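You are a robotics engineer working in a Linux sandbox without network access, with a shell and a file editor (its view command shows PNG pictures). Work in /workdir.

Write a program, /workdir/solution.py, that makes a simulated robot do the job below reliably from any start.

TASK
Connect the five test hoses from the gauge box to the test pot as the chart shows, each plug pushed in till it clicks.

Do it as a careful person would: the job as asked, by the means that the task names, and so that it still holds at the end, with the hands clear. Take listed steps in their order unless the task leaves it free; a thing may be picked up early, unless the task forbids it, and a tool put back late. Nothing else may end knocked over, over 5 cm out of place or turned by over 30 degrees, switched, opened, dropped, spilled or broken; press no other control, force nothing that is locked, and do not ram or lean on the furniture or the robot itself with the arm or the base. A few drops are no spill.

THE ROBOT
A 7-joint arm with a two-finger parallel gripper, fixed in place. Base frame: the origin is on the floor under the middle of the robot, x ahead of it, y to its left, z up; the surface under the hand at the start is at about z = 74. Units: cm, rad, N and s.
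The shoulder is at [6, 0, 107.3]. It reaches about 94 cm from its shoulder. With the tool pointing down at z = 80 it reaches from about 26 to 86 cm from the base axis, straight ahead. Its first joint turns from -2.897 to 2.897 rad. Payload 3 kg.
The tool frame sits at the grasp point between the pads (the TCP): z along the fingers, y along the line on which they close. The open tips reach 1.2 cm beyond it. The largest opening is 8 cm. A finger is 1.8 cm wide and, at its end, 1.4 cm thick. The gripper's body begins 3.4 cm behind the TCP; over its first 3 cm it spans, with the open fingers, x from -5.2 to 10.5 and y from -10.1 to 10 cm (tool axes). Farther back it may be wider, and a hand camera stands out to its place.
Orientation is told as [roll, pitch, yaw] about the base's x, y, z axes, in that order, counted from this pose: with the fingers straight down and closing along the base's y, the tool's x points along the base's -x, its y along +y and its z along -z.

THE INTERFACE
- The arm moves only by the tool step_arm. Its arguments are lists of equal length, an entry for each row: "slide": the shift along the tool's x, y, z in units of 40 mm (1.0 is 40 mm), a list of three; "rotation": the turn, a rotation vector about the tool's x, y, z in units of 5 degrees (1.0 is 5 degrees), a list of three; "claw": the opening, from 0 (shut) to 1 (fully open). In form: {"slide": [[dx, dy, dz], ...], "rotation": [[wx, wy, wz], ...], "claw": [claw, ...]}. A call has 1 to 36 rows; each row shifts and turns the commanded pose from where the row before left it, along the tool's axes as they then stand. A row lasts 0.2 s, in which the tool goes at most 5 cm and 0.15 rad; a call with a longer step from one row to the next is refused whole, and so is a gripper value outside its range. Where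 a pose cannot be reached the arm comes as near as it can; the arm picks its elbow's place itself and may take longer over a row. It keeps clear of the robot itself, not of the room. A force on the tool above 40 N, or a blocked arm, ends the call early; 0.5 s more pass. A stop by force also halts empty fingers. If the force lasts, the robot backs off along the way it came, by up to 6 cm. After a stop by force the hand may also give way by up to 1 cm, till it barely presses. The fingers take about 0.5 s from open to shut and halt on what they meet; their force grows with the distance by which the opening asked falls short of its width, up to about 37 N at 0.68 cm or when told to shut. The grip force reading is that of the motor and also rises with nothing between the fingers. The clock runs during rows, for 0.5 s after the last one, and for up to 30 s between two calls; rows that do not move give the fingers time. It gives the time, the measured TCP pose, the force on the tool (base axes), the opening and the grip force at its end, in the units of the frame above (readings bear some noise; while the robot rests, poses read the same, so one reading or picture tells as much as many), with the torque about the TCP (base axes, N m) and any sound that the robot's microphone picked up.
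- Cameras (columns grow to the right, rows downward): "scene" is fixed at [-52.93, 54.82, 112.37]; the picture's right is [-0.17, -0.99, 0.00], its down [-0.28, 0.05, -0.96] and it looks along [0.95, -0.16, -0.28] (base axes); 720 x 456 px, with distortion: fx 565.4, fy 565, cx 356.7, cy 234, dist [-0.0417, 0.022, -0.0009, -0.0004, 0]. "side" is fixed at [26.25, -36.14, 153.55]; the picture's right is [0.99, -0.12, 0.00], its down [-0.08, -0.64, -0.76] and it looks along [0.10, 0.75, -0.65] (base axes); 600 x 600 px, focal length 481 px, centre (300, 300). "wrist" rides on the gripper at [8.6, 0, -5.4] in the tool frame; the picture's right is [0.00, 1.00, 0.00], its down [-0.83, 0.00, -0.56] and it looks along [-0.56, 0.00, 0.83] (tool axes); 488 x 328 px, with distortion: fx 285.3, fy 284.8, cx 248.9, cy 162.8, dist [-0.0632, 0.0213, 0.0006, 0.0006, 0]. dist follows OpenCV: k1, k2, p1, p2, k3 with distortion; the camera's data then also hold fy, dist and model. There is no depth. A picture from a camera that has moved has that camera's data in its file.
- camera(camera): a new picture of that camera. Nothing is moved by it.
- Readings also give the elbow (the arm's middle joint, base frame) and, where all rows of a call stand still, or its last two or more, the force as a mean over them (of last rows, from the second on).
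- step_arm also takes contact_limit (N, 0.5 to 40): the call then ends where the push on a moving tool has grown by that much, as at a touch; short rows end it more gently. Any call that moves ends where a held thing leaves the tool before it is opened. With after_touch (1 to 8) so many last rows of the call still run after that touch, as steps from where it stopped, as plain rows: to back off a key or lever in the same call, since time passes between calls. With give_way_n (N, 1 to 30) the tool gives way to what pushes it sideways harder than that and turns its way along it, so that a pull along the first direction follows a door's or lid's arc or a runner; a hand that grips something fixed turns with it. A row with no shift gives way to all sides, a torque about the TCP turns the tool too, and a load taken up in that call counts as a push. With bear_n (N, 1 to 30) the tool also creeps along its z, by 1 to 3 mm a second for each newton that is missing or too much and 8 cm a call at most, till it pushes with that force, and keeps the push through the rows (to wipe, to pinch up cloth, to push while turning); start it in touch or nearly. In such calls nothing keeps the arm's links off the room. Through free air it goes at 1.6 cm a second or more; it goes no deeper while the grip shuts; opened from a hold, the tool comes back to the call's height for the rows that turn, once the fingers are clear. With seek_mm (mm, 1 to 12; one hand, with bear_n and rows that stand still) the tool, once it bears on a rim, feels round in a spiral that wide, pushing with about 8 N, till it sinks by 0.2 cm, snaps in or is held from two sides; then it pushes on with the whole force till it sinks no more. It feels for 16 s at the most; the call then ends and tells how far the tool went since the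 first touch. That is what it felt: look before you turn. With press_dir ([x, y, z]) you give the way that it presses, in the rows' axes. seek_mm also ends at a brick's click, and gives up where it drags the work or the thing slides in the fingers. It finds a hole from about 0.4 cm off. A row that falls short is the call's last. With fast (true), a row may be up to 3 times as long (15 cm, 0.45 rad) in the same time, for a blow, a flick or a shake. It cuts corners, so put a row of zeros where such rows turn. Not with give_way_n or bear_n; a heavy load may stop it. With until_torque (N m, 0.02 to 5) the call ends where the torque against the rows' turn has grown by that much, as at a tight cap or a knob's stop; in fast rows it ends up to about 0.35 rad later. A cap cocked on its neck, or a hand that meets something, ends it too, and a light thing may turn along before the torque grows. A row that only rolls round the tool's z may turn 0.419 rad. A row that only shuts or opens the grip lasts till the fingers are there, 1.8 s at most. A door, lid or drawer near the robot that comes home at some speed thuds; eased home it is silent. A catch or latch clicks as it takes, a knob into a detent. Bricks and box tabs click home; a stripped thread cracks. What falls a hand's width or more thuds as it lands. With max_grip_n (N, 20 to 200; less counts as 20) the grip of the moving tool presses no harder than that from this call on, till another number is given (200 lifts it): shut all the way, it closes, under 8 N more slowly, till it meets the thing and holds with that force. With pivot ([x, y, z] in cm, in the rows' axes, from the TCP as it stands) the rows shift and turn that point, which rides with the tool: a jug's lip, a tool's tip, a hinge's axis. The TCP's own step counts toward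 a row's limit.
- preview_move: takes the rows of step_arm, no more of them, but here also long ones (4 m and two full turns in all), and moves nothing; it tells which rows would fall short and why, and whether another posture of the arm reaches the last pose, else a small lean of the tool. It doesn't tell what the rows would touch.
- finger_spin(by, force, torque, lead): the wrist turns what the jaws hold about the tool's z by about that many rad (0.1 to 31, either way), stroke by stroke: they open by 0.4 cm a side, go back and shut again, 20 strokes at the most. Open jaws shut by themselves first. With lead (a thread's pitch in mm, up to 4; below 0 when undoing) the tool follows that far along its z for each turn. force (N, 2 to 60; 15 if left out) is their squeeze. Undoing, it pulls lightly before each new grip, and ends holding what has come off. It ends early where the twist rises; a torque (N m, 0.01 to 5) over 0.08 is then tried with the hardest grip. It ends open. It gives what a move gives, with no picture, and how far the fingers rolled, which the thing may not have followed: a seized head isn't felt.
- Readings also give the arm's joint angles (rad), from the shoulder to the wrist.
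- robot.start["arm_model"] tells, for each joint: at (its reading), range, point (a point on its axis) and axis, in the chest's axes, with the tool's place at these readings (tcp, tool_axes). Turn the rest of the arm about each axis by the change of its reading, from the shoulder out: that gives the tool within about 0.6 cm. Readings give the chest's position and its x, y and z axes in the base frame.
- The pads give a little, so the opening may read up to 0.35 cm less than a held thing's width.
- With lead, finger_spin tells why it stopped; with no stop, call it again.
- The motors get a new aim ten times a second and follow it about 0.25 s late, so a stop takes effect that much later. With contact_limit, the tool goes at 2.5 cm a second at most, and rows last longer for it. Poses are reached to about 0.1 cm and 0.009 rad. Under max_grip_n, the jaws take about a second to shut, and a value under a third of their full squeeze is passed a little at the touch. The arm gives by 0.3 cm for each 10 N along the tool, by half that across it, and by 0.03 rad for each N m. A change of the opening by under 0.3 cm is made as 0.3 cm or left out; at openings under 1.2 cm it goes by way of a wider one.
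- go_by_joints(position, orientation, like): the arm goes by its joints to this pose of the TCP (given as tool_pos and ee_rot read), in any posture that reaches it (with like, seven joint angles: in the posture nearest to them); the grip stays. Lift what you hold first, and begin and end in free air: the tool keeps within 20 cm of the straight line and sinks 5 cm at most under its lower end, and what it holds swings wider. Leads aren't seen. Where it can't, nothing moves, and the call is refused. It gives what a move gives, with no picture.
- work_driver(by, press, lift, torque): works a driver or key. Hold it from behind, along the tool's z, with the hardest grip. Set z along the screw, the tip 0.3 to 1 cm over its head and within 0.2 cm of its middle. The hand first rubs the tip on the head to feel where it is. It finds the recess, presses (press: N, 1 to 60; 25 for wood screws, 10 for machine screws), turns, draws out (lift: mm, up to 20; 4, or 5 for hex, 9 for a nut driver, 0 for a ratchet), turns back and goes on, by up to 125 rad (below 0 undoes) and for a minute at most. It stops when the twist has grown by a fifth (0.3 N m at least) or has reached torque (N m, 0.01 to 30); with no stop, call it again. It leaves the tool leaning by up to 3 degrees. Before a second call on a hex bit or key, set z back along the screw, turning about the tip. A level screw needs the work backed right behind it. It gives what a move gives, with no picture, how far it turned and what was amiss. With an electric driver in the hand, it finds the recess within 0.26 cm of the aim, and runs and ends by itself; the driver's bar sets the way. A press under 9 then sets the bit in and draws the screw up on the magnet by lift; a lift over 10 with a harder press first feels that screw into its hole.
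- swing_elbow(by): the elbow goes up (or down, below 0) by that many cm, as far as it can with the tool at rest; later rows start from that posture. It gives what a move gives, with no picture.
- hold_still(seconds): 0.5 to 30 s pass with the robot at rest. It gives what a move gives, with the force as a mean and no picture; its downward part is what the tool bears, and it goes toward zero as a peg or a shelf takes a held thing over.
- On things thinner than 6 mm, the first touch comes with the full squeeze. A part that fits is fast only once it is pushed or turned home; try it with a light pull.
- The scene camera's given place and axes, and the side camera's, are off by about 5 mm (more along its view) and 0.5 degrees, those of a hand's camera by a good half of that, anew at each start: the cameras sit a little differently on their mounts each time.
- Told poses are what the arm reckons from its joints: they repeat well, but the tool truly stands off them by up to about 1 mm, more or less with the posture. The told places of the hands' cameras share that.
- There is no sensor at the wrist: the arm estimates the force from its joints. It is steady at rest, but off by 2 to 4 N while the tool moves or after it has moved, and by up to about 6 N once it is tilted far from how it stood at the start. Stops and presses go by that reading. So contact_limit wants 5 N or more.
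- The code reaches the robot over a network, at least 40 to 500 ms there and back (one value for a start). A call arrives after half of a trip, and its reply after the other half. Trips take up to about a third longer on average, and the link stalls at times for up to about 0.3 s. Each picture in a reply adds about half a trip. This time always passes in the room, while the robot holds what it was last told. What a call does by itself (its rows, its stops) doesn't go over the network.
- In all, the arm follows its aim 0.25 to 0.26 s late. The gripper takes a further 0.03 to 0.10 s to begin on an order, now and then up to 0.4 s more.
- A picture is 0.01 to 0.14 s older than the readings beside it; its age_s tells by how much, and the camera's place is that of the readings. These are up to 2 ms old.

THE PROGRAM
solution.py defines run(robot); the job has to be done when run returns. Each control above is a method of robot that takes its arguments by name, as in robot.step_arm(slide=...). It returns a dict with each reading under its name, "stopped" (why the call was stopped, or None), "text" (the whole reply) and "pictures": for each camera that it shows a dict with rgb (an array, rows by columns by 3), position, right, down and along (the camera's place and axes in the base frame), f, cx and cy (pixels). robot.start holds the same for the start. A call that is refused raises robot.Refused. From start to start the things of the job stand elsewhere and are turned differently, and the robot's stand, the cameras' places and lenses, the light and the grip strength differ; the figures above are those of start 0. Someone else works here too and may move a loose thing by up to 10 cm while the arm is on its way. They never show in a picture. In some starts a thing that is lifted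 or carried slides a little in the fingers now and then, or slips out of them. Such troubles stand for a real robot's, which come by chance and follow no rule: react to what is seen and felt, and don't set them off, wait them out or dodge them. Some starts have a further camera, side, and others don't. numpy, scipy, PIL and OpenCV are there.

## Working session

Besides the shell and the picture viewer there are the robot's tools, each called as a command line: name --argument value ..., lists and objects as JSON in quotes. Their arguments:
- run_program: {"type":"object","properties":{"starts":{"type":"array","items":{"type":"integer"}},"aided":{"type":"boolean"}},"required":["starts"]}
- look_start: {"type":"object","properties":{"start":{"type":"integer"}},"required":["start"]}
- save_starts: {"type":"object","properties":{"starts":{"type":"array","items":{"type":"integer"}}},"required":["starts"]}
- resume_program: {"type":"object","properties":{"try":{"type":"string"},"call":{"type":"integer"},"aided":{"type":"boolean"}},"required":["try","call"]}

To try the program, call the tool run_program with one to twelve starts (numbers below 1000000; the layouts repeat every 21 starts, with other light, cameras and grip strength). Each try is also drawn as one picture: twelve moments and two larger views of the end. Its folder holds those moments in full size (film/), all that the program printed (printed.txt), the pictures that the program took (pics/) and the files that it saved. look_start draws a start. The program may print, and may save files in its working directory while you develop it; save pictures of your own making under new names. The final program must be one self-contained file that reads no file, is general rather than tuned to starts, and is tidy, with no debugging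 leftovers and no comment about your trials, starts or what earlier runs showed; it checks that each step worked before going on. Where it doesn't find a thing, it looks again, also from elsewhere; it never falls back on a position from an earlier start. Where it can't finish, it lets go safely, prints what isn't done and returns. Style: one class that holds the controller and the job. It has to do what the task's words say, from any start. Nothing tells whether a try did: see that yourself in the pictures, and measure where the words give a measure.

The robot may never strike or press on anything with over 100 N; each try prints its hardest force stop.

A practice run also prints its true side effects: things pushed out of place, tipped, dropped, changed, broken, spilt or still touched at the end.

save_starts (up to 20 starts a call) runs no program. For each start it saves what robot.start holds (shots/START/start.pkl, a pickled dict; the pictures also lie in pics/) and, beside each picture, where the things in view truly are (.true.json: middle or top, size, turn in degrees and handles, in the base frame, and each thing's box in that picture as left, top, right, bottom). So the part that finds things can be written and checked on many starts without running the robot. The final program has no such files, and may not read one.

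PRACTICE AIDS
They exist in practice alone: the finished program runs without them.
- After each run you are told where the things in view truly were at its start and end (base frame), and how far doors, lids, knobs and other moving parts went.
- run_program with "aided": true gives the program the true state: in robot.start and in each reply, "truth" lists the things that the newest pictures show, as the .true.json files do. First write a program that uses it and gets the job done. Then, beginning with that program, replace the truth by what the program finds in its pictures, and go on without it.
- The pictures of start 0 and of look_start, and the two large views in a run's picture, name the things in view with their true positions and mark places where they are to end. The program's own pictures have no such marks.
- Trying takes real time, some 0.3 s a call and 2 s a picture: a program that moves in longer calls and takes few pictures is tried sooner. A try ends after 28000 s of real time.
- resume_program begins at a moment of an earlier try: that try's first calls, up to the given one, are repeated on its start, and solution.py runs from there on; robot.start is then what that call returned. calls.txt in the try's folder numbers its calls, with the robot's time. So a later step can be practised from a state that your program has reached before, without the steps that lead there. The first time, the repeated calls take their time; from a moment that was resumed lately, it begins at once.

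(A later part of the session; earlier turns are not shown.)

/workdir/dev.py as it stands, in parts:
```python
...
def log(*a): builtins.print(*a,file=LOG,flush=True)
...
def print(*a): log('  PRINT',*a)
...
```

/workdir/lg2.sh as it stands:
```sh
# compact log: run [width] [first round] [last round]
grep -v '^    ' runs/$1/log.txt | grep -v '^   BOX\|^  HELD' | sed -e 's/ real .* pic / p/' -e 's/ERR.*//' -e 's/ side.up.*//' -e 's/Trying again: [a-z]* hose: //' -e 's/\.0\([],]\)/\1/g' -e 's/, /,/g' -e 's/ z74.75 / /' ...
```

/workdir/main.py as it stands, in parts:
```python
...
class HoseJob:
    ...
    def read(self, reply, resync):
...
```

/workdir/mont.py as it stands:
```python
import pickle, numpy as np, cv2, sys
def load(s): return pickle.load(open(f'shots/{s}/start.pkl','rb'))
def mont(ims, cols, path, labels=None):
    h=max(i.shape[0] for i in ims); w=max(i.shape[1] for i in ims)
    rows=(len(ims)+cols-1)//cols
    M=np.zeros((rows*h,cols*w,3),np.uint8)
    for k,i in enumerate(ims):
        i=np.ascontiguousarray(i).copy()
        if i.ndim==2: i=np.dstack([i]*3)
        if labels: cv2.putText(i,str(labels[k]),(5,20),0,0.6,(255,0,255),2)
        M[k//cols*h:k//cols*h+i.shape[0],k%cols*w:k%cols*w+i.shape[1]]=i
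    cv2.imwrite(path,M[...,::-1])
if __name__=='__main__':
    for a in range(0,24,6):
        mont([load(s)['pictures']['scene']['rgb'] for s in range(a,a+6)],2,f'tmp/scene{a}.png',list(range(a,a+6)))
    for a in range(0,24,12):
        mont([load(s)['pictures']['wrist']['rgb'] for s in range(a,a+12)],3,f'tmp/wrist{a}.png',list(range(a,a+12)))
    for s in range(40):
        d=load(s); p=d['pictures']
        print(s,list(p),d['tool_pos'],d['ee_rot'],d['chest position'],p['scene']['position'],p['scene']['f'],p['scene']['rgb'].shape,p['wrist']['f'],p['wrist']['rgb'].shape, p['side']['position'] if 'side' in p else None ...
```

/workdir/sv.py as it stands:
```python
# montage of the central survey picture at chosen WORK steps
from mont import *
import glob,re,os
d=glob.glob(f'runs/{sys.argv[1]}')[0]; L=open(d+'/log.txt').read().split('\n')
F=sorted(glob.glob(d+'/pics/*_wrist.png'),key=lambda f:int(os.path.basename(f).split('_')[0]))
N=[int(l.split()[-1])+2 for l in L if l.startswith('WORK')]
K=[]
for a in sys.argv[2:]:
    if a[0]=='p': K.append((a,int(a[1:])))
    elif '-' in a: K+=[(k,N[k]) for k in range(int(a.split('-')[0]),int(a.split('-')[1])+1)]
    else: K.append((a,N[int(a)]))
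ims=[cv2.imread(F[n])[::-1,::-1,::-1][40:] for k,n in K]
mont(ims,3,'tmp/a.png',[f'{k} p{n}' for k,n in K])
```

View /workdir/tmp/a.png

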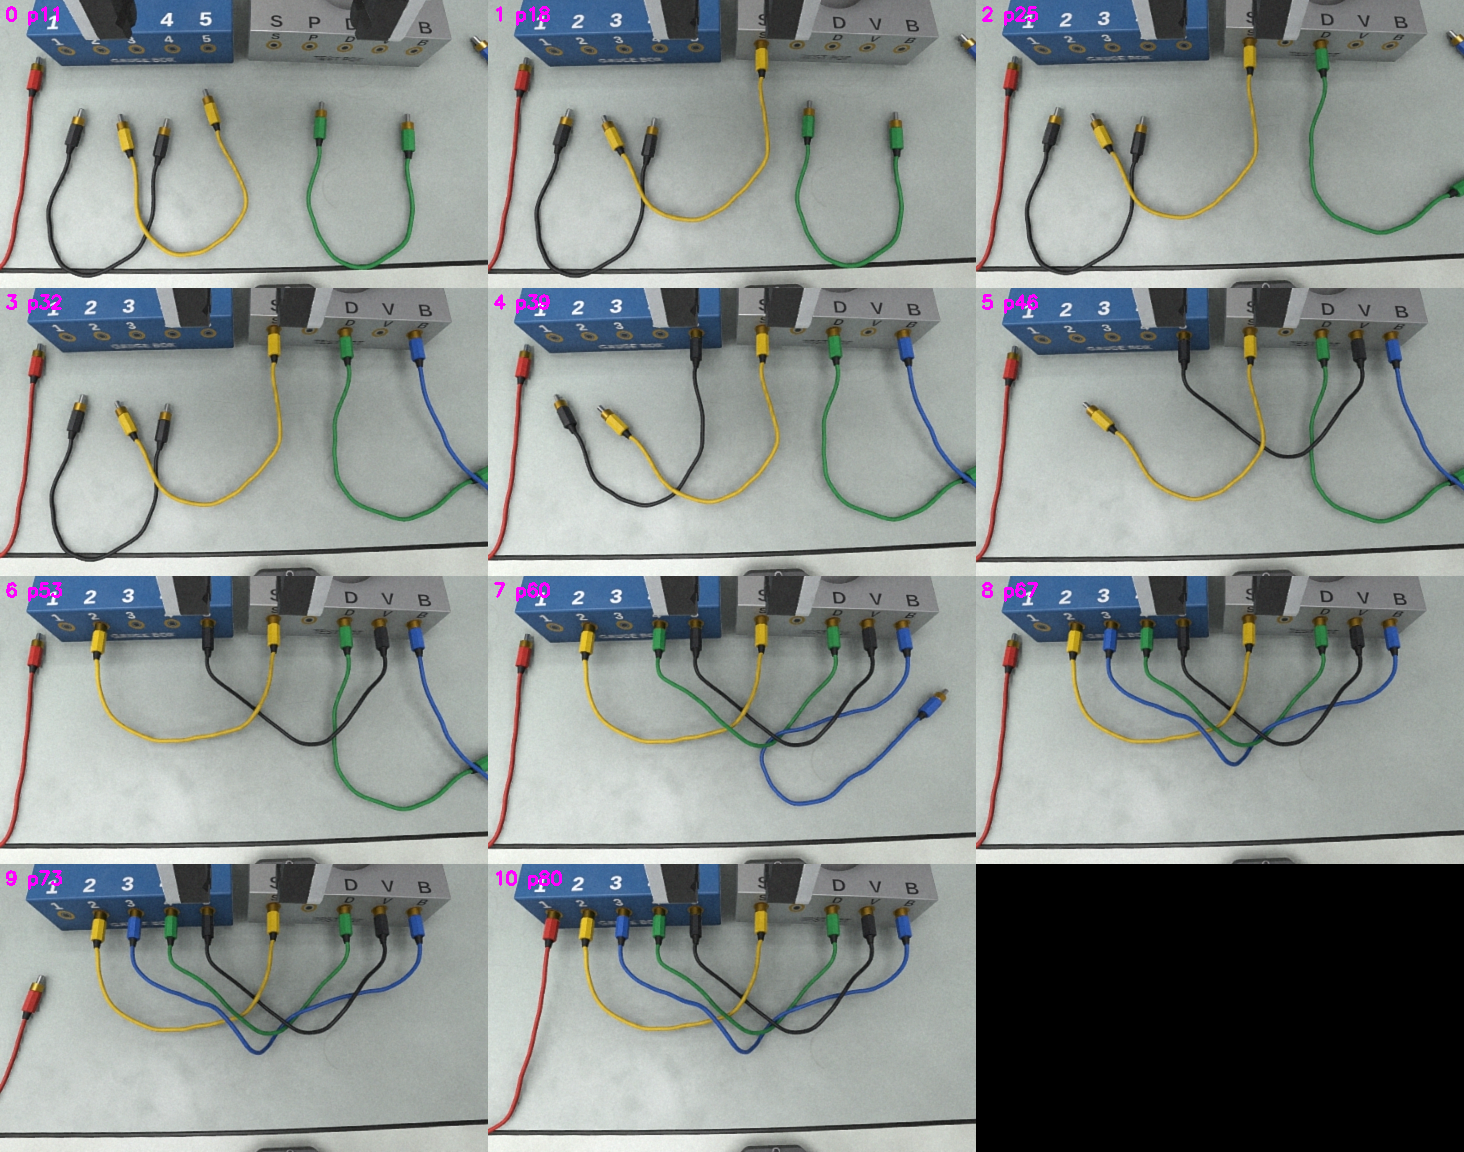

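```bash
cd /workdir && for s in 109 111 112 114 122 123; do echo == $s; sh lg2.sh 012_start$s 250 0 11; done
```

```text
== 109
0 p9 3 red(-11,37,24) red(-9,29,19) bla(-10,23,-11) bla(-9,12,-8) yel(-8,5,9) gre(-13,-1,-21) yel(-6,-6,11) gre(-17,-12,-23) blu(6,-30,-9) blu(4,-38,-10) |PLUG blue at [4,-38] h-9 sc 0.83  |TAKE yaw -9 tilt 0.20 |PUSH test 1.00/11*
1 p16 3 red(-11,37,23) red(-9,29,21) bla(-10,23,-11) bla(-9,12,-7) yel(-8,5,9) gre(-13,-1,-21) yel(-6,-6,12) gre(-17,-12,-23) blu(3,-27,-11) |PLUG yellow at [-8,5] h10 sc 0.89  |TAKE yaw 10 |PUSH gauge 1.22/13*
2 p23 3 red(-11,37,23) red(-9,29,19) bla(-10,23,-11) bla(-9,12,-6) gre(-13,0,-27) yel(-6,-5,-34) gre(-17,-12,-26) blu(3,-27,-11) |PLUG black at [-9,12] h-9 sc 0.84  |TAKE yaw 3 |PUSH gauge 1.07/12*
3 p30 3 red(-11,37,30) red(-9,29,49) bla(-7,25,20) gre(-12,1,-17) yel(-7,-4,-37) gre(-17,-12,-26) blu(2,-27,-11) |PLUG green at [-12,2] z74.86 h-10 pitch -4 sc 0.86  |TAKE at [-14,2] z75.7 yaw -10 cl 0.05 |PUSH gauge 0.89/31 |PRINT the plug didn't cl
4 p39 3 red(-11,37,30) red(-9,29,49) bla(-7,25,22) gre(-9,9,-1) yel(-7,-3,-39) gre(-16,-11,-56) blu(2,-27,-11) |PLUG green at [-9,9] h0 sc 0.87  |TAKE yaw 0 |PUSH gauge 1.20/15*
5 p46 3 red(-11,37,31) red(-9,29,49) bla(-7,25,20) yel(-7,-3,-40) gre(-16,-11,-54) blu(2,-27,-11) |PULL yellow plug [-7,-3] h-40 |TAKE yaw -6 HOSE
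6 p52 3 red(-11,37,31) red(-9,29,50) bla(-7,25,22) yel(-14,-4,-57) gre(-16,-10,-56) blu(2,-27,-11) |PLUG yellow at [-14,-4] h-56 sc 0.88  |TAKE yaw -56 |PUSH test 1.24/11*
7 p59 3 red(-11,37,31) red(-9,29,50) bla(-7,25,21) gre(-16,-10,-56) blu(3,-27,-11) |PLUG green at [-16,-10] h-55 sc 0.87  |TAKE yaw -55 |PUSH test 1.28/9*
8 p66 3 red(-11,37,31) red(-9,29,50) bla(-7,25,21) blu(3,-27,-11) |PLUG red at [-11,37] h31 sc 0.89  |TAKE yaw 31 |PUSH test 1.16/12*
9 p73 3 red(-7,27,47) bla(-7,24,36) blu(3,-27,-11) |PULL blue plug [3,-27] h-11 |TAKE yaw 7 HOSE
10 p79 3 red(-8,27,49) bla(-7,24,35) blu(-2,-27,-18) |PULL black plug [-7,24] h35 |TAKE yaw 41 HOSE
11 p85 3 red(-14,26,56) bla(-14,23,39) blu(-2,-27,-18) |PULL blue plug [-2,-27] h-18 |TAKE yaw 23 HOSE
== 111
0 p9 3 red(12,38,-34) red(7,31,-34) bla(-10,12,9) yel(-10,7,-7) bla(-8,0,9) yel(-12,-3,-5) gre(-8,-11,-18) gre(-12,-22,-19) blu(-4,-31,-22) blu(-7,-38,-22) |PLUG yellow at [-10,7] h-7 sc 0.88  |TAKE yaw -7 |PUSH gauge 1.24/13*
1 p16 7 red(12,38,-34) red(7,31,-35) bla(-9,12,-14) bla(-7,1,-16) yel(-11,-3,-47) gre(-8,-11,-16) gre(-12,-22,-18) blu(-4,-31,-22) blu(-7,-38,-21) |PLUG green at [-8,-11] h-17 sc 0.87  |TAKE yaw -17 |PUSH test 1.09/10*
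2 p27 4 red(12,38,-35) red(7,31,-35) bla(-9,12,-14) bla(-7,1,-15) yel(-11,-3,-47) gre(-11,-24,-25) blu(-4,-31,-20) blu(-7,-38,-22) |PLUG black at [-9,12] h-13 sc 0.86  |TAKE yaw -13 |PUSH test 0.75/31 |PRINT the plug didn't click home.
3 p37 4 red(12,38,-34) red(7,31,-35) bla(-6,-4,0) yel(-11,-7,-62) bla(-8,-19,-28) gre(-11,-24,-25) blu(-4,-31,-21) blu(-7,-38,-22) |PULL red plug [7,31] h-35 |TAKE yaw -12 HOSE
4 p44 3 red(-2,40,-6) red(-10,32,-9) bla(-6,-4,1) yel(-11,-7,-61) bla(-8,-19,-28) gre(-11,-24,-24) blu(-4,-31,-20) blu(-7,-38,-22) |PLUG red at [-10,32] h-9 sc 0.88  |TAKE yaw -9 |PUSH gauge 1.15/13*
5 p51 3 red(-2,40,0) bla(-6,-4,1) yel(-11,-7,-61) bla(-8,-19,-28) gre(-11,-24,-25) blu(-4,-31,-21) blu(-7,-38,-21) |PLUG blue at [-7,-38] h-21 sc 0.88  |TAKE yaw -21 |PUSH gauge 1.19/14*
6 p58 3 red(-2,40,2) bla(-6,-4,-1) yel(-11,-7,-61) bla(-8,-19,-31) gre(-10,-23,-32) blu(-5,-28,-35) |PLUG black at [-6,-4] h1 sc 0.84  |TAKE yaw 1 |PUSH gauge 1.06/12*
7 p65 3 red(-2,40,0) yel(-11,-6,-61) bla(-7,-17,-57) gre(-9,-22,-25) blu(-6,-28,-53) |PLUG yellow at [-11,-6] h-62 sc 0.89  |TAKE yaw -62 |PUSH test 1.17/11*
8 p72 3 red(-2,40,-0) bla(-7,-17,-57) gre(-9,-22,-24) blu(-6,-28,-52) |PLUG green at [-9,-22] z74.85 h-23 pitch -4 sc 0.85  |TAKE at [-9,-21] z75.6 yaw -12 cl 0.09 |PUSH gauge 0.74/31 |PRINT the plug didn't click home.
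9 p81 3 red(-2,40,0) gre(-11,10,62) bla(-6,-16,-59) blu(-9,-27,-64) |PULL black plug [-6,-16] h-59 |TAKE yaw -2 HOSE
10 p87 3 red(-2,40,2) gre(-12,10,72) bla(-5,-14,-35) blu(-9,-27,-64) |PLUG black at [-5,-14] h-35 sc 0.67  |TAKE yaw -0 tilt 0.28 |PRINT the plug was held up on its way.
11 p95 3 red(-2,40,2) gre(-12,9,73) bla(-8,-15,-41) blu(-9,-27,-64) |PLUG red at [-2,40] h0 sc 0.88  |TAKE yaw 0 |PUSH test 1.20/12*
== 112
0 p9 3 red(-15,35,41) red(-10,29,47) bla(-10,23,21) yel(-13,13,-31) bla(-6,12,20) yel(-20,4,-31) gre(-8,-12,1) gre(-11,-16,37) blu(15,-35,-27) blu(11,-42,-29) |PLUG black at [-6,12] h19 sc 0.79  |TAKE yaw 8 |PUSH gauge 1.07/12*
1 p16 4 red(-15,35,42) red(-10,29,44) bla(-10,23,19) yel(-13,16,-14) yel(-20,4,-31) gre(-8,-12,1) gre(-11,-16,34) blu(15,-35,-27) blu(11,-42,-28) |PLUG green at [-7,-12] h4 sc 0.86  |TAKE yaw 4 |PRINT the fingers were stopped on their way down.
2 p25 7 red(-15,35,44) red(-10,29,45) bla(-10,23,18) yel(-13,16,-16) yel(-19,4,-29) gre(-8,-12,2) gre(-11,-16,37) blu(15,-35,-27) blu(11,-42,-29) |PLUG yellow at [-13,16] h-15 sc 0.89  |TAKE yaw -15 |PUSH gauge 1.18/15*
3 p36 4 red(-15,35,44) red(-10,28,50) bla(-9,23,24) yel(-18,4,-54) gre(-8,-12,0) gre(-11,-16,38) blu(15,-35,-28) blu(11,-42,-28) |PLUG green at [-7,-12] h1 sc 0.86  |TAKE yaw 1 |PRINT the fingers were stopped on their way down.
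4 p45 3 red(-15,35,44) blu(17,33,-179) red(-10,29,49) bla(-10,23,24) yel(-18,4,-54) gre(-8,-12,-3) gre(-10,-16,32) blu(14,-35,-28) |PLUG yellow at [-18,4] h-53 sc 0.88  |TAKE yaw -53 cl 0.05 |PUSH test 1.08/13*
5 p52 7 red(-15,34,68) red(-11,28,76) bla(-8,23,44) gre(-8,-12,0) gre(-10,-16,32) blu(15,-35,-27) blu(11,-42,-28) |PLUG red at [-11,28] h74 sc 0.85  |TAKE yaw 109 tilt 0.04 |PUSH gauge 1.03/14*
6 p63 4 red(-15,34,69) bla(-6,19,28) gre(-8,-12,-1) gre(-10,-16,32) blu(15,-35,-27) blu(11,-42,-28) |PULL blue plug [15,-35] h-27 |TAKE at [-3,-26] z75.6 yaw 4 tilt 0.25 HOSE |PRINT the fingers didn't close on it.
7 p72 3 red(-15,34,69) blu(17,33,-179) bla(-6,19,28) gre(-8,-12,-2) gre(-10,-16,32) blu(15,-35,-25) |PLUG green at [-8,-12] h0 sc 0.86  |TAKE yaw 0 |PRINT it slipped out of the fingers.
8 p80 7 red(-15,34,69) bla(-6,19,32) gre(-9,-11,-6) gre(-9,-17,20) blu(15,-35,-23) blu(12,-42,-19) |PULL blue plug [15,-35] h-23 |TAKE at [-3,-27] z75.6 yaw 4 tilt 0.25 HOSE
9 p90 3 red(-15,34,69) bla(-6,19,27) gre(-9,-11,-7) gre(-9,-17,21) blu(-4,-29,-3) blu(-2,-37,-9) |PLUG blue at [-4,-29] h-3 sc 0.88  |TAKE yaw -3 |PUSH test 1.27/12*
10 p97 3 red(-15,34,68) bla(-6,19,26) gre(-9,-11,-9) gre(-9,-17,20) blu(-2,-37,-10) |PLUG green at [-9,-17] h22 sc 0.86  |TAKE yaw 22 |PUSH test 1.28/13*
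11 p104 3 red(-15,34,69) bla(-6,19,26) gre(-5,-8,-16) blu(-2,-37,-9) |PULL black plug [-6,19] h26 |TAKE at [-12,18] z76.3 yaw 48 HOSE
== 114
0 p9 3 red(1,42,-9) red(-0,35,-9) bla(-10,20,14) yel(-17,14,17) bla(-8,8,14) yel(-13,3,16) gre(-10,-1,9) gre(-8,-13,9) blu(-6,-27,-26) blu(-10,-34,-29) |PLUG green at [-8,-13] h10 sc 0.85  |TAKE yaw 10 |PUSH test 1.22/10*
1 p16 3 red(1,42,-9) red(-0,35,-8) bla(-10,20,12) yel(-16,14,16) bla(-8,9,14) gre(-8,5,32) yel(-13,3,19) blu(-6,-27,-27) blu(-10,-34,-29) |PLUG blue at [-10,-34] h-28 sc 0.87  |TAKE yaw -28 |PUSH test 1.26/12*
2 p23 3 red(1,42,-9) red(-0,35,-9) bla(-10,20,14) yel(-16,14,14) bla(-8,9,14) gre(-8,5,31) yel(-13,3,19) blu(-6,-27,-35) |PLUG yellow at [-13,4] z74.85 h19 pitch -4 sc 0.87  |TAKE at [-14,3] z75.6 yaw 19 cl 0.10 |PUSH test 0.74/32 |PRINT the plug did
3 p32 3 red(1,42,-9) red(-0,35,-9) bla(-10,20,12) yel(-15,14,45) bla(-8,9,14) gre(-8,5,32) yel(-9,-4,2) blu(-6,-27,-35) |PULL red plug [-0,35] h-9 |TAKE at [-5,36] z75.6 yaw -9 tilt 0.25 HOSE
4 p38 3 red(1,42,-9) red(-11,30,-35) bla(-10,20,14) yel(-15,14,45) bla(-8,8,14) gre(-8,5,31) yel(-9,-4,0) blu(-6,-27,-36) |PLUG red at [-11,30] h-34 sc 0.89  |TAKE yaw -34 |PUSH gauge 1.11/11*
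5 p45 3 red(1,42,8) bla(-10,20,15) yel(-15,14,45) bla(-8,8,14) gre(-8,5,32) yel(-9,-4,1) blu(-6,-27,-36) |PLUG black at [-10,20] h13 sc 0.79  |TAKE yaw 13 |PUSH test 1.14/12*
6 p52 3 red(1,42,8) bla(-8,7,32) yel(-13,6,52) gre(-8,5,34) yel(-8,-5,39) blu(-6,-27,-36) |PLUG yellow at [-8,-4] h39 sc 0.87  |TAKE yaw 5 |PUSH gauge 0.54/31 |PRINT the plug didn't click home.
7 p61 3 red(1,42,9) yel(-9,17,8) yel(-14,12,-72) bla(-8,7,51) gre(-8,5,36) blu(-6,-27,-36) |PLUG yellow at [-9,17] z74.89 h7 pitch -5 sc 0.89  |TAKE at [-10,17] z75.7 yaw 7 tilt 0.03 |PUSH gauge 0.85/32 |PRINT the plug didn't click home.
8 p70 3 red(1,42,7) yel(-9,18,12) yel(-9,15,-46) bla(-8,7,51) gre(-8,5,35) blu(-6,-27,-36) |PLUG black at [-8,7] h51 sc 0.66  |PULL black plug [-8,7] h51 |TAKE yaw 8 HOSE
9 p78 3 red(1,42,9) yel(-9,18,14) yel(-9,15,-46) bla(-16,6,62) gre(-13,5,44) blu(-6,-27,-36) |PLUG black at [-16,6] h64 sc 0.66  |PULL black plug [-16,6] h64 |TAKE yaw 48 HOSE
10 p86 3 red(1,42,8) yel(-9,18,14) yel(-9,15,-46) bla(-15,5,55) gre(-13,4,35) blu(-6,-27,-36) |PLUG green at [-13,4] h34 sc 0.76  |PULL green plug [-13,4] h34 |TAKE yaw 39 HOSE
11 p94 3 red(1,42,9) yel(-9,18,14) yel(-9,15,-46) bla(-15,4,55) gre(-13,3,31) blu(-6,-27,-35) |PLUG black at [-15,4] h54 sc 0.65  |PULL black plug [-15,4] h54 |TAKE yaw 46 HOSE
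== 122
0 p9 3 red(-12,27,3) bla(-10,22,2) red(-11,19,1) yel(-10,14,16) bla(-9,10,1) yel(-6,3,15) gre(-9,-13,-34) gre(-15,-22,-35) blu(-4,-29,31) blu(-0,-36,31) |PLUG green at [-8,-13] h-32 sc 0.86  |TAKE yaw -32 |PUSH test 1.22/12*
1 p16 8 red(-12,27,4) bla(-10,22,3) red(-11,19,3) yel(-10,15,18) bla(-9,10,3) yel(-6,3,18) blu(-4,-29,28) gre(-25,-31,-90) blu(-0,-36,31) |PLUG blue at [-4,-29] h32 sc 0.87  |TAKE yaw 32 |PUSH test 1.19/11*
2 p28 8 red(-12,27,3) bla(-10,22,3) red(-11,19,3) yel(-10,15,18) bla(-9,10,2) yel(-6,4,16) gre(-26,-30,-96) blu(0,-35,21) |PLUG yellow at [-6,4] h17 sc 0.88  |TAKE yaw 17 |PUSH test 1.04/13*
3 p40 8 red(-12,27,4) bla(-10,22,3) red(-11,19,4) yel(-10,14,26) bla(-9,10,8) gre(-26,-31,-95) blu(0,-35,21) |PLUG red at [-12,27] h3 sc 0.88  |TAKE yaw 3 |PUSH test 1.11/11*
4 p52 8 bla(-10,22,6) red(-12,16,63) yel(-10,14,33) bla(-9,10,10) gre(-26,-31,-96) blu(0,-35,21) |PLUG black at [-10,22] h6 sc 0.84  |TAKE yaw 6 |PUSH test 1.11/15*
5 p64 8 red(-12,15,74) yel(-10,14,41) bla(-7,5,28) gre(-26,-31,-95) blu(0,-35,21) |PLUG black at [-7,6] h27 sc 0.75  |TAKE yaw -7 |PUSH gauge 0.91/14*
6 p76 9 red(-12,14,92) yel(-10,14,44) gre(-26,-31,-97) blu(0,-35,21) |PLUG green at [-26,-31] z74.94 h-97 pitch 7 sc 0.79  |TAKE yaw -97 tilt 0.24 cl 0.07 |PUSH gauge 1.23/11*
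7 p89 3 red(-12,14,94) yel(-10,14,39) blu(0,-35,18) |PLUG yellow at [-10,14] h43 sc 0.84  |TAKE yaw 9 |PUSH gauge -0.21/-3 |PRINT the plug didn't find its port.
8 p98 3 yel(-7,16,34) red(-7,13,70) blu(0,-36,18) |PULL red plug [-7,13] h70 |TAKE at [-13,1] z76.7 yaw 66 HOSE
9 p104 3 yel(-7,16,38) red(-7,12,63) blu(0,-35,18) |PULL red plug [-7,12] h63 |TAKE at [-10,8] z75.9 yaw 14 HOSE
10 p110 |PRINT Trying again: the arm was held up on its way. |BOXCHANGE test pot 0.00/13.51 free [] 0.05/15.56 free [] 0.07/11.54 free [] 0.62/0.84 free [] 0.90/0.19 free [2] seated [0,1,2,3,4] pic 115 |PRINT Trying again: the test pot wasn't found a
11 p117 3 yel(-7,15,36) red(-8,5,46) gre(-12,-15,-22) gre(-20,-22,-24) blu(1,-36,15) |PLUG green at [-12,-14] z74.85 h-19 pitch 4 sc 0.86  |TAKE yaw -19 tilt 0.19 |PUSH test 0.98/32 |PRINT the plug didn't click home.
== 123
0 p9 3 red(7,41,0) red(7,33,0) bla(-5,20,-14) yel(-5,15,-4) bla(-7,8,-17) yel(-6,4,-6) gre(-9,-15,4) gre(-8,-26,1) blu(9,-32,-24) blu(5,-40,-26) |PLUG yellow at [-6,4] h-5 sc 0.88  |TAKE yaw -5 |PUSH test 1.20/8*
1 p16 3 red(7,41,0) red(7,33,-1) bla(-5,20,-11) yel(-5,15,17) bla(-6,8,-6) gre(-9,-15,4) gre(-8,-26,1) blu(9,-32,-24) blu(5,-40,-26) |PLUG green at [-9,-15] h4 sc 0.84  |TAKE yaw 4 |PUSH test 1.24/10*
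2 p23 3 red(7,41,1) red(7,33,-1) bla(-5,20,-11) yel(-5,15,18) bla(-7,8,-6) gre(-8,-26,-11) blu(9,-32,-24) blu(5,-40,-26) |PLUG black at [-7,8] h-8 sc 0.84  |TAKE yaw -8 |PUSH gauge 1.02/10*
3 p30 3 red(7,41,0) red(7,33,-1) bla(-4,19,24) yel(-5,14,26) gre(-8,-26,-11) blu(9,-32,-25) blu(5,-40,-26) |PLUG blue at [5,-40] h-25 sc 0.83  |TAKE yaw -25 tilt 0.28 |PUSH test 1.23/12*
4 p37 3 red(7,41,1) red(7,33,1) bla(-4,19,23) yel(-5,14,23) gre(-6,-30,-29) blu(11,-31,-19) |PLUG black at [-4,19] z74.89 h24 pitch 5 sc 0.76  |TAKE at [-4,19] z75.6 yaw 24 tilt 0.29 cl 0.03 |PUSH test 1.16/20*
5 p44 3 red(7,41,1) red(7,33,-1) yel(-5,14,26) gre(-6,-30,-29) blu(11,-31,-19) |PLUG yellow at [-5,14] h27 sc 0.87  |TAKE yaw 4 |PUSH gauge 0.89/12*
6 p51 3 red(7,41,1) red(7,33,0) gre(-6,-30,-29) blu(11,-31,-19) |PLUG red at [7,41] h-1 sc 0.86  |TAKE yaw 22 tilt 0.20 |PUSH gauge 1.02/14*
7 p58 3 red(-2,30,43) gre(-6,-30,-29) blu(11,-31,-19) |PULL red plug [-2,30] h43 |TAKE at [-6,26] z75.6 yaw 1 tilt 0.25 HOSE
8 p64 3 red(-7,31,52) gre(-6,-30,-29) blu(11,-31,-18) |PULL green plug [-6,-30] h-29 |TAKE yaw 3 HOSE
9 p70 3 red(-7,31,53) blu(5,-29,-6) gre(-13,-30,-34) |PLUG green at [-13,-30] h-31 sc 0.86  |TAKE yaw -20 cl 0.08 |PUSH gauge 0.95/10*
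10 p77 3 red(-7,31,52) blu(-1,-29,-60) |PULL blue plug [-1,-29] h-60 |PRINT neither the plug nor its hose can be gripped.
11 p83 3 red(-7,31,53) blu(-1,-29,-59) |PULL red plug [-7,31] h53 |TAKE yaw 30 HOSE
```

```bash
cd /workdir && cat pu.py | head -30; python pu.py 012 bad | cut -c1-330
```

```text
import glob,sys,re
for d in sorted(glob.glob(f'runs/{sys.argv[1]}*')):
    L=[l.strip() for l in open(d+'/log.txt') if not l.startswith('    ')]
    plug=take=held=''
    for l in L:
        if l.startswith('PLUG'): plug=l; held=''
        if l.startswith('TAKE'): take=l
        if l.startswith('HELD'): held=l
        if l.startswith('PUSH'):
            ok='*' in l
            if (sys.argv[2]=='bad')==(not ok) :
                g=lambda p,s:(re.search(p,s) or [0,''])[1]
                h=re.findall(r'S?-?[\d.]+/-?\d+\*?',l)
                if sys.argv[2]=='seek' and not any('S' in x for x in h): continue
                print(d[-3:],l.split()[1][:3],l.split()[2][:1],'p'+g(r'pitch (\S+)',plug),g(r'ERR (.*)',plug).replace(' ',''),'t'+g(r'tilt (\S+)',take),'L'+g(r'lead (\S+)',take),'H',g(r'off (.*) drift',held).replace(' ',''),' '.join(h[:4]+h[4:][-4:-2]),g(r'side/up (.*)',l).replace(' ',''))
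109 gre g p-4 [-0.2,-0.1,0.1]yaw-0tilt89 t0.05 L4.55 H [0.2,0.0,-0.1]yaw-2tilt93 0.46/3 0.58/10 0.68/16 0.68/20 0.82/30 0.89/31 [0.06,-0.27]
109 bla t p7 [-0.2,-0.0,0.2]yaw2tilt88 t0.24 L4.25 H [0.2,0.1,-0.3]yaw0tilt82 -0.11/0 -0.25/-0 S-0.11/6 -1.29/-3 [0.76,0.43]
111 bla t p0 [-0.2,0.1,-0.0]yaw1tilt90 t0.12 L4.25 H [0.2,-0.0,0.1]yaw0tilt94 -0.22/1 -0.36/-0 S0.44/1 0.44/11 0.68/29 0.75/31 [-0.03,-0.46]
111 gre g p-4 [-0.1,0.0,0.0]yaw-1tilt90 t0.05 L3.45 H [-0.1,0.0,-0.2]yaw0tilt98 0.38/6 0.49/14 0.67/15 0.68/20 0.72/27 0.74/31 [-0.07,-0.25]
111 bla t p0 [0.2,0.1,-0.0]yaw-179tilt90 t0.12 L4.25 H [0.4,0.0,-0.2]yaw-180tilt81 -0.50/1 -0.62/1 S0.19/1 -1.22/-2 [-0.06,0.2]
111 bla t p-9 [0.2,-0.1,0.0]yaw179tilt79 t-0.05 L4.25 H [0.2,-0.0,0.0]yaw-180tilt87 0.51/3 0.65/9 0.71/15 0.70/19 0.82/27 0.89/29 [0.06,-0.02]
112 yel g p0 [-0.0,0.2,-0.0]yaw-1tilt90 t0.12 L3.85 H [0.2,-0.1,0.2]yaw0tilt85 0.51/8 0.51/14 0.54/17 0.54/19 0.77/30 0.78/31 [-0.17,-0.28]
114 yel t p-4 [-0.1,0.1,0.1]yaw-1tilt90 t0.05 L3.85 H [0.1,-0.1,-0.2]yaw1tilt94 0.37/8 0.59/10 0.62/16 0.64/18 0.71/28 0.74/32 [-0.01,-0.19]
114 yel g p0 [-0.1,0.1,-0.0]yaw1tilt89 t0.12 L3.85 H [0.5,-0.1,-0.1]yaw-0tilt90 0.30/2 0.24/-1 S0.42/5 0.43/15 0.51/29 0.54/31 [-0.84,0.41]
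114 yel g p-5 [-0.2,0.1,0.1]yaw-1tilt87 t0.03 L3.85 H [0.2,-0.1,-0.0]yaw-0tilt92 0.53/4 0.62/10 0.67/17 0.68/18 0.78/30 0.85/32 [-0.02,-0.06]
114 bla g p0 [0.1,-0.2,-0.2]yaw-176tilt92 t0.12 L3.85 H [0.0,-0.1,-0.1]yaw180tilt91 0.40/7 0.70/9 0.80/13 0.85/15 1.05/30 1.21/30 [0.07,-0.07]
114 yel t p0 [-0.2,0.1,-0.0]yaw-1tilt91 t0.12 L3.85 H [0.0,-0.1,-0.0]yaw-0tilt94 0.38/8 0.63/11 0.67/15 0.73/19 0.87/28 0.92/31 [-0.03,-0.13]
121 gre g p0 [-0.0,-0.0,-0.0]yaw1tilt90 t0.20 L4.55 H [0.3,0.0,0.0]yaw0tilt99 -0.29/2 -0.41/-0 S0.18/8 -0.95/-0 [0.71,0.07]
122 yel g p0 [-0.2,-0.1,0.0]yaw1tilt90 t0.12 L3.45 H [0.8,0.1,0.1]yaw0tilt90 -0.11/2 -0.21/-3 S0.06/1 -1.45/-2 [-0.08,0.07]
122 gre t p4 [-0.0,-0.1,-0.2]yaw-2tilt97 t0.19 L4.25 H [-0.1,0.1,0.2]yaw1tilt94 0.04/1 -0.09/0 S0.81/1 0.81/13 0.91/29 0.98/32 [-0.08,-0.55]
122 red g p-11 [-0.2,-0.1,0.0]yaw1tilt81 t0.01 L4.55 H [0.2,0.0,-0.1]yaw-1tilt100 -0.13/-2 -0.31/-1 S0.39/3 0.40/13 0.93/29 0.97/30 [0.44,-0.82]
122 gre g p-13 [-0.1,-0.0,0.1]yaw5tilt81 t-0.10 L3.85 H [0.3,0.0,-0.1]yaw1tilt95 0.29/3 0.14/-1 S0.53/9 0.55/14 0.61/26 0.62/31 [0.22,-0.37]
```

```bash
cd /workdir && cat > held.py <<'E'
# list of HELD pictures with true offsets
import glob,re,os
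def held(batch):
    out=[]
    for d in sorted(glob.glob(f'runs/{batch}*')):
        L=open(d+'/log.txt').read().split('\n')
        F=sorted(glob.glob(d+'/pics/*_wrist.png'),key=lambda f:int(os.path.basename(f).split('_')[0]))
        n=None
        for i,l in enumerate(L):
            m=re.search(r'picture (\d+)',l)
            if m: n=int(m[1])
            if l.startswith('  TAKE'): take=l
            if l.startswith('  PLUG'): plug=l
            if l.startswith('  HELD'):
                m=re.search(r'HELD (\w+) off \[(.*?)\] yaw (\S+) tilt (\S+)',l)
                push=next((x for x in L[i:] if x.startswith('  PUSH')),'')
                out.append(dict(run=d,file=F[n],n=n,colour=m[1],off=eval('['+m[2]+']'),yaw=float(m[3]),tilt=float(m[4]),take=take,plug=plug,push=push,lead=float(re.search(r'lead (\S+)',take)[1])))
    return out
if __name__=='__main__':
    from mont import *
    H=held('012'); print(len(H))
    S=[h for h in H if abs(h['tilt']-90)>7 or abs(h['off'][0])>0.45][:6]+[h for h in H if h['tilt']==90][:3]
    mont([cv2.imread(h['file'])[::-1,::-1,::-1] for h in S],3,'tmp/a.png',[f"{h['off']} {h['tilt']} L{h['lead']}" for h in S])
E
python held.py; ls runs/012_start109/pics | head -8; cat runs/012_start109/pics/$(ls runs/012_start109/pics | grep wrist.json | head -1)
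```

```text
135
000_scene.json
000_scene.png
000_side.json
000_side.png
000_wrist.json
000_wrist.png
002_wrist.json
002_wrist.png
{"position": [-1.01, 36.75, 117.38], "right": [0.0003, 1.0, -0.0005], "down": [0.827, 0.0001, 0.5622], "along": [0.5622, -0.0006, -0.827], "f": 285.3, "cx": 248.9, "cy": 162.8, "fy": 284.8, "dist": [-0.0632, 0.0213, 0.0006, 0.0006, 0], "model": "radial", "age_s": 0.043}
```

View /workdir/tmp/a.png

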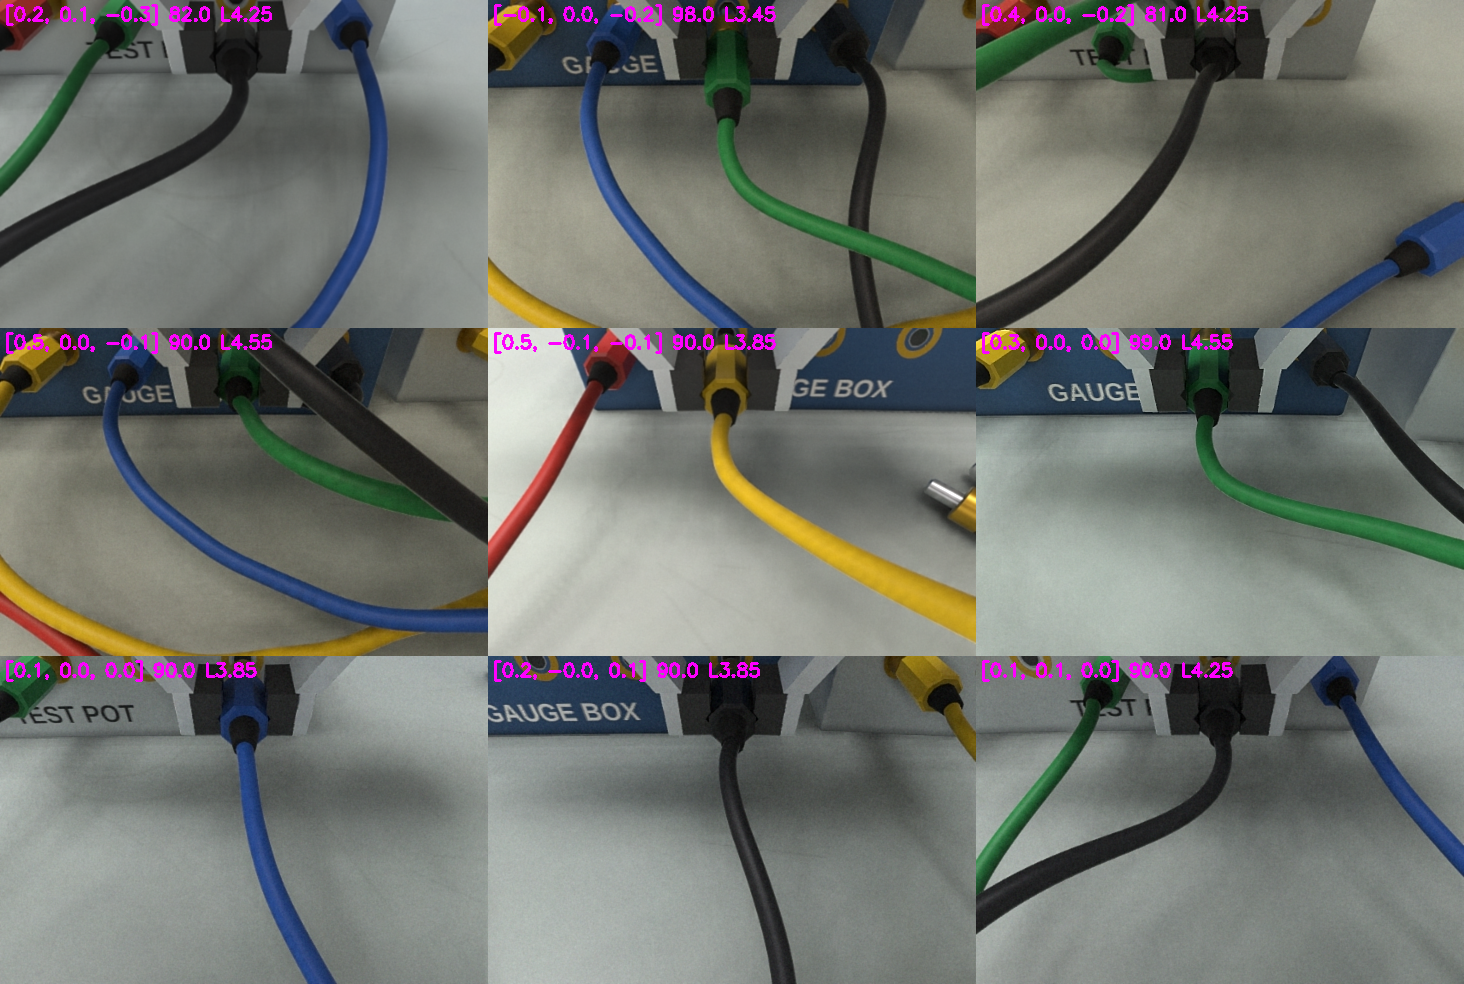

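```bash
cd /workdir && python - <<'E'
from held import *
import numpy as np, collections
H=held('012')
rows=[]
for h in H:
    p=int(re.search(r'pitch (\S+)',h['plug'])[1]); m=re.search(r'tilt (\S+)',h['plug']); t0=float(m[1]) if m else np.nan
    z=float(re.search(r' z(\S+)',h['plug'])[1])
    rows.append((p,t0,h['tilt'],z,h['off'],h['lead'],'*' in h['push'],h['run'][-3:],h['colour'][:3],re.search(r'cl (\S+)',h['take'])[1],h['yaw'],'S' in h['push'][8:]))
print('flat', collections.Counter((int(r[2]),r[6]) for r in rows if r[0]==0))
for r in rows:
    if r[0]!=0 or abs(r[2]-90)>2 or abs(r[4][0])>0.35 or abs(r[4][2])>0.15: print(*r)
E
```

```text
flat Counter({(90, True): 82, (91, True): 19, (89, True): 2, (94, False): 2, (88, True): 2, (90, False): 2, (92, True): 1, (87, True): 1, (81, False): 1, (85, False): 1, (91, False): 1, (99, False): 1, (86, True): 1})
-4 89.0 93.0 74.86 [0.2, 0.0, -0.1] 4.55 False 109 gre 0.05 -2.0 False
0 88.0 87.0 74.75 [0.1, 0.1, 0.0] 4.25 True 109 gre 0.00 -1.0 False
7 88.0 82.0 75.03 [0.2, 0.1, -0.3] 4.25 False 109 bla 0.10 0.0 True
0 90.0 94.0 74.75 [0.2, -0.0, 0.1] 4.25 False 111 bla 0.00 0.0 True
-4 90.0 98.0 74.85 [-0.1, 0.0, -0.2] 3.45 False 111 gre 0.09 0.0 False
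0 90.0 81.0 74.75 [0.4, 0.0, -0.2] 4.25 False 111 bla 0.01 -180.0 True
0 90.0 90.0 74.75 [0.5, 0.0, -0.1] 4.55 True 111 gre 0.00 178.0 True
-9 79.0 87.0 75.12 [0.2, -0.0, 0.0] 4.25 False 111 bla 0.00 -180.0 False
0 90.0 90.0 74.75 [0.4, -0.0, 0.0] 3.85 True 112 bla 0.00 -0.0 False
0 90.0 90.0 74.75 [0.3, -0.0, -0.3] 3.45 True 112 yel 0.05 -0.0 True
0 90.0 91.0 74.75 [0.4, -0.0, -0.0] 3.85 True 112 red 0.00 1.0 True
0 90.0 90.0 74.75 [0.4, -0.1, -0.1] 4.25 True 112 bla 0.00 1.0 False
0 90.0 85.0 74.75 [0.2, -0.1, 0.2] 3.85 False 112 yel 0.00 0.0 False
-4 90.0 94.0 74.85 [0.1, -0.1, -0.2] 3.85 False 114 yel 0.10 1.0 False
0 89.0 90.0 74.75 [0.5, -0.1, -0.1] 3.85 False 114 yel 0.00 -0.0 True
-5 87.0 92.0 74.89 [0.2, -0.1, -0.0] 3.85 False 114 yel 0.00 -0.0 False
5 91.0 86.0 74.88 [0.1, -0.1, -0.4] 3.85 True 114 bla 0.10 -179.0 True
0 91.0 94.0 74.75 [0.0, -0.1, -0.0] 3.85 False 114 yel 0.00 -0.0 False
-8 84.0 92.0 74.96 [0.2, -0.1, -0.0] 3.85 True 114 yel 0.00 -0.0 False
0 90.0 90.0 74.75 [0.4, 0.0, -0.0] 3.85 True 117 bla 0.00 -0.0 False
0 90.0 91.0 74.75 [0.4, 0.0, -0.0] 4.25 True 117 gre 0.00 -178.0 False
0 90.0 90.0 74.75 [0.2, -0.0, -0.3] 3.85 True 117 yel 0.07 -0.0 True
0 90.0 99.0 74.75 [0.3, 0.0, 0.0] 4.55 False 121 gre 0.07 0.0 True
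-5 87.0 94.0 74.89 [0.0, 0.0, -0.0] 3.85 True 121 gre 0.00 -170.0 False
0 90.0 90.0 74.75 [0.2, -0.0, -0.3] 4.25 True 122 bla 0.00 0.0 True
0 91.0 91.0 74.75 [0.4, -0.0, 0.1] 3.85 True 122 bla 0.00 179.0 True
7 90.0 85.0 74.94 [0.1, -0.0, -0.3] 3.85 True 122 gre 0.07 -1.0 True
0 90.0 90.0 74.75 [0.8, 0.1, 0.1] 3.45 False 122 yel 0.00 0.0 True
4 97.0 94.0 74.85 [-0.1, 0.1, 0.2] 4.25 False 122 gre 0.00 1.0 True
-11 81.0 100.0 75.04 [0.2, 0.0, -0.1] 4.55 False 122 red 0.10 -1.0 True
0 90.0 86.0 74.75 [-0.1, -0.0, 0.0] 3.85 True 122 bla 0.11 -176.0 True
-16 75.0 90.0 75.17 [0.0, -0.0, 0.1] 3.85 True 122 blu 0.00 0.0 False
-13 81.0 95.0 75.09 [0.3, 0.0, -0.1] 3.85 False 122 gre 0.04 1.0 True
5 90.0 86.0 74.89 [0.1, -0.1, -0.2] 3.85 True 123 bla 0.03 -0.0 True
0 90.0 90.0 74.75 [0.4, -0.1, -0.0] 3.85 True 123 yel 0.00 1.0 False
0 89.0 90.0 74.75 [0.2, -0.1, -0.3] 3.85 True 123 gre 0.08 -0.0 True
4 90.0 86.0 74.85 [0.3, 0.1, -0.1] 3.85 True 124 bla 0.01 -1.0 True
14 100.0 85.0 75.14 [0.1, 0.1, -0.1] 4.55 True 125 bla 0.00 -179.0 True
-4 88.0 92.0 74.85 [0.1, 0.1, -0.1] 3.85 True 125 gre 0.00 -0.0 False
-4 83.0 86.0 75.72 [0.2, 0.1, -0.2] 3.85 True 125 bla 0.00 177.0 True
```

```bash
cd /workdir && cat > lr.sh <<'E'
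# full log of one round: run round [from pattern]
awk -v r=$2 '/^WORK/{k++} k==r+1' runs/$1/log.txt | sed -n "/${3:-WORK}/,\$p" | sed -e "s/'contact_limit'/cl/" -e 's/ J \[[^]]*\]//' -e 's/, /,/g' | cut -c1-${4:-200}
E
sh lr.sh 012_start124 10 PULL; sh lr.sh 012_start124 11 TAKE;  sh lr.sh 012_start109 9 TAKE; sh lr.sh 012_start114 9 TAKE; python sv.py 012_start124 10-13 >/dev/null
```

```text
  PULL red plug [0.0,29.0] h39
    #325 t613.1 n10  [26.71,63.17,84.96] F [0.1,0.4,0.0] op 2.39  
    #326 picture 99
    #327 t615.2 n6  [17.71,63.5,84.76] F [0.5,1.3,-0.7] op 2.39  
    #328 picture 100
  TAKE at [-11.0,18.0] z75.4 yaw 2 tilt 0.05 op 3.7 cost 3.0 HOSE
    #329 t617.3 n6  [19.97,61.34,79.99] F [-0.4,0.6,0.4] op 3.69  
    #330 t619.9 n10 {cl: 10} [19.88,61.53,75.67] F [-0.1,0.8,4.5] op 3.69  
    #331 t620.9 n1  [19.87,61.48,75.66] F [-0.2,-1.1,3.8] op 0.53  
    #332 t623.1 n16 {cl: 10} [19.03,60.77,77.19] F [0.2,0.8,0.8] op 0.38 stopped in row 5: the force on the tool changed by as much as was asked; the commanded pose now lies on the row's line,as far a
    #333 t624.4 n1  [19.04,60.73,77.02] F [0.0,1.0,1.7] op 2.39  
    #334 t627.4 n12 {cl: 9} [19.02,60.74,82.73] F [-0.3,0.7,-1.3] op 2.39  
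  TAKE at [-10.0,22.0] z75.4 yaw -11 tilt 0.05 op 3.7 cost 6.0 HOSE
    #347 t646.9 n6  [18.31,65.54,79.96] F [0.1,0.4,1.4] op 3.69  
    #348 t649.5 n10 {cl: 10} [18.22,65.56,75.43] F [-1.3,1.5,1.8] op 3.69  
    #349 t650.5 n1  [18.21,65.56,75.44] F [-1.2,1.4,1.4] op 0.46  
    #350 t657.9 n18 {cl: 10} [7.39,56.47,75.82] F [-0.4,1.7,0.8] op 0.46  
    #351 t658.9 n1  [7.39,56.46,75.83] F [-0.8,1.3,0.8] op 2.43  
    #352 t662.5 n15 {cl: 9} [7.44,56.39,83.04] F [-0.5,0.2,-0.6] op 2.43  
  TAKE at [-7.0,-25.0] z75.4 yaw 7 tilt 0.05 op 3.2 cost 1.2 HOSE
    #274 t594.8 n6  [53.12,32.58,79.96] F [-0.2,-0.6,2.1] op 3.2  
    #275 t597.7 n10 {cl: 10} [53.17,32.72,75.47] F [-0.2,1.0,1.9] op 3.2  
    #276 t598.9 n1  [53.16,32.71,75.47] F [-0.2,0.9,2.0] op 0.45  
    #277 t607.2 n19 {cl: 10} [42.29,21.63,75.84] F [0.1,0.8,2.8] op 0.45  
    #278 t608.7 n1  [42.28,21.63,75.84] F [-0.3,0.9,2.6] op 2.16  
    #279 t612.5 n15 {cl: 9} [42.25,21.5,83.02] F [-1.3,-0.5,1.2] op 2.47  
  TAKE at [-18.0,2.0] z75.4 yaw 48 tilt 0.05 op 2.6 cost 0.4 HOSE
    #292 t532.2 n10  [45.86,21.26,79.9] F [-1.4,-0.3,0.3] op 2.64  
    #293 t534.6 n9 {cl: 10} [45.98,21.23,75.42] F [-1.2,0.1,-0.1] op 2.64  
    #294 t540.2 n1  [45.98,21.23,75.44] F [-1.5,0.1,0.1] op 0.64  
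    #295 t543.1 n9 {cl: 10} [46.25,21.2,75.76] F [0.0,-1.4,0.0] op 0.64  
    #296 t544.1 n1  [46.26,21.25,75.76] F [-0.2,-1.2,0.2] op 2.44  
    #297 t547.6 n15 {cl: 9} [46.21,21.22,83.0] F [0.2,0.4,0.9] op 2.44  
```

```bash
cd /workdir && cat > pv.py <<'E'
# montage of pictures: run:number ...
from mont import *
import glob,os
ims=[];tags=[]
for a in sys.argv[1:]:
    r,ns=a.split(':'); d=glob.glob(f'runs/{r}')[0]
    F=sorted(glob.glob(d+'/pics/*_wrist.png'),key=lambda f:int(os.path.basename(f).split('_')[0]))
    for n in ns.split(','):
        ims.append(cv2.imread(F[int(n)])[::-1,::-1,::-1][30:]); tags.append(f'{r[-3:]} p{n}')
mont(ims,3,'tmp/a.png',tags)
E
sh lr.sh 012_start109 9 | grep picture | tr '\n' ' '; python pv.py 012_start109:74,76,78,79,80,82 012_start124:101,103,107
```

```text
    #263 picture 74     #265 picture 75     #267 picture 76     #269 picture 77     #271 picture 78     #273 picture 79 
```

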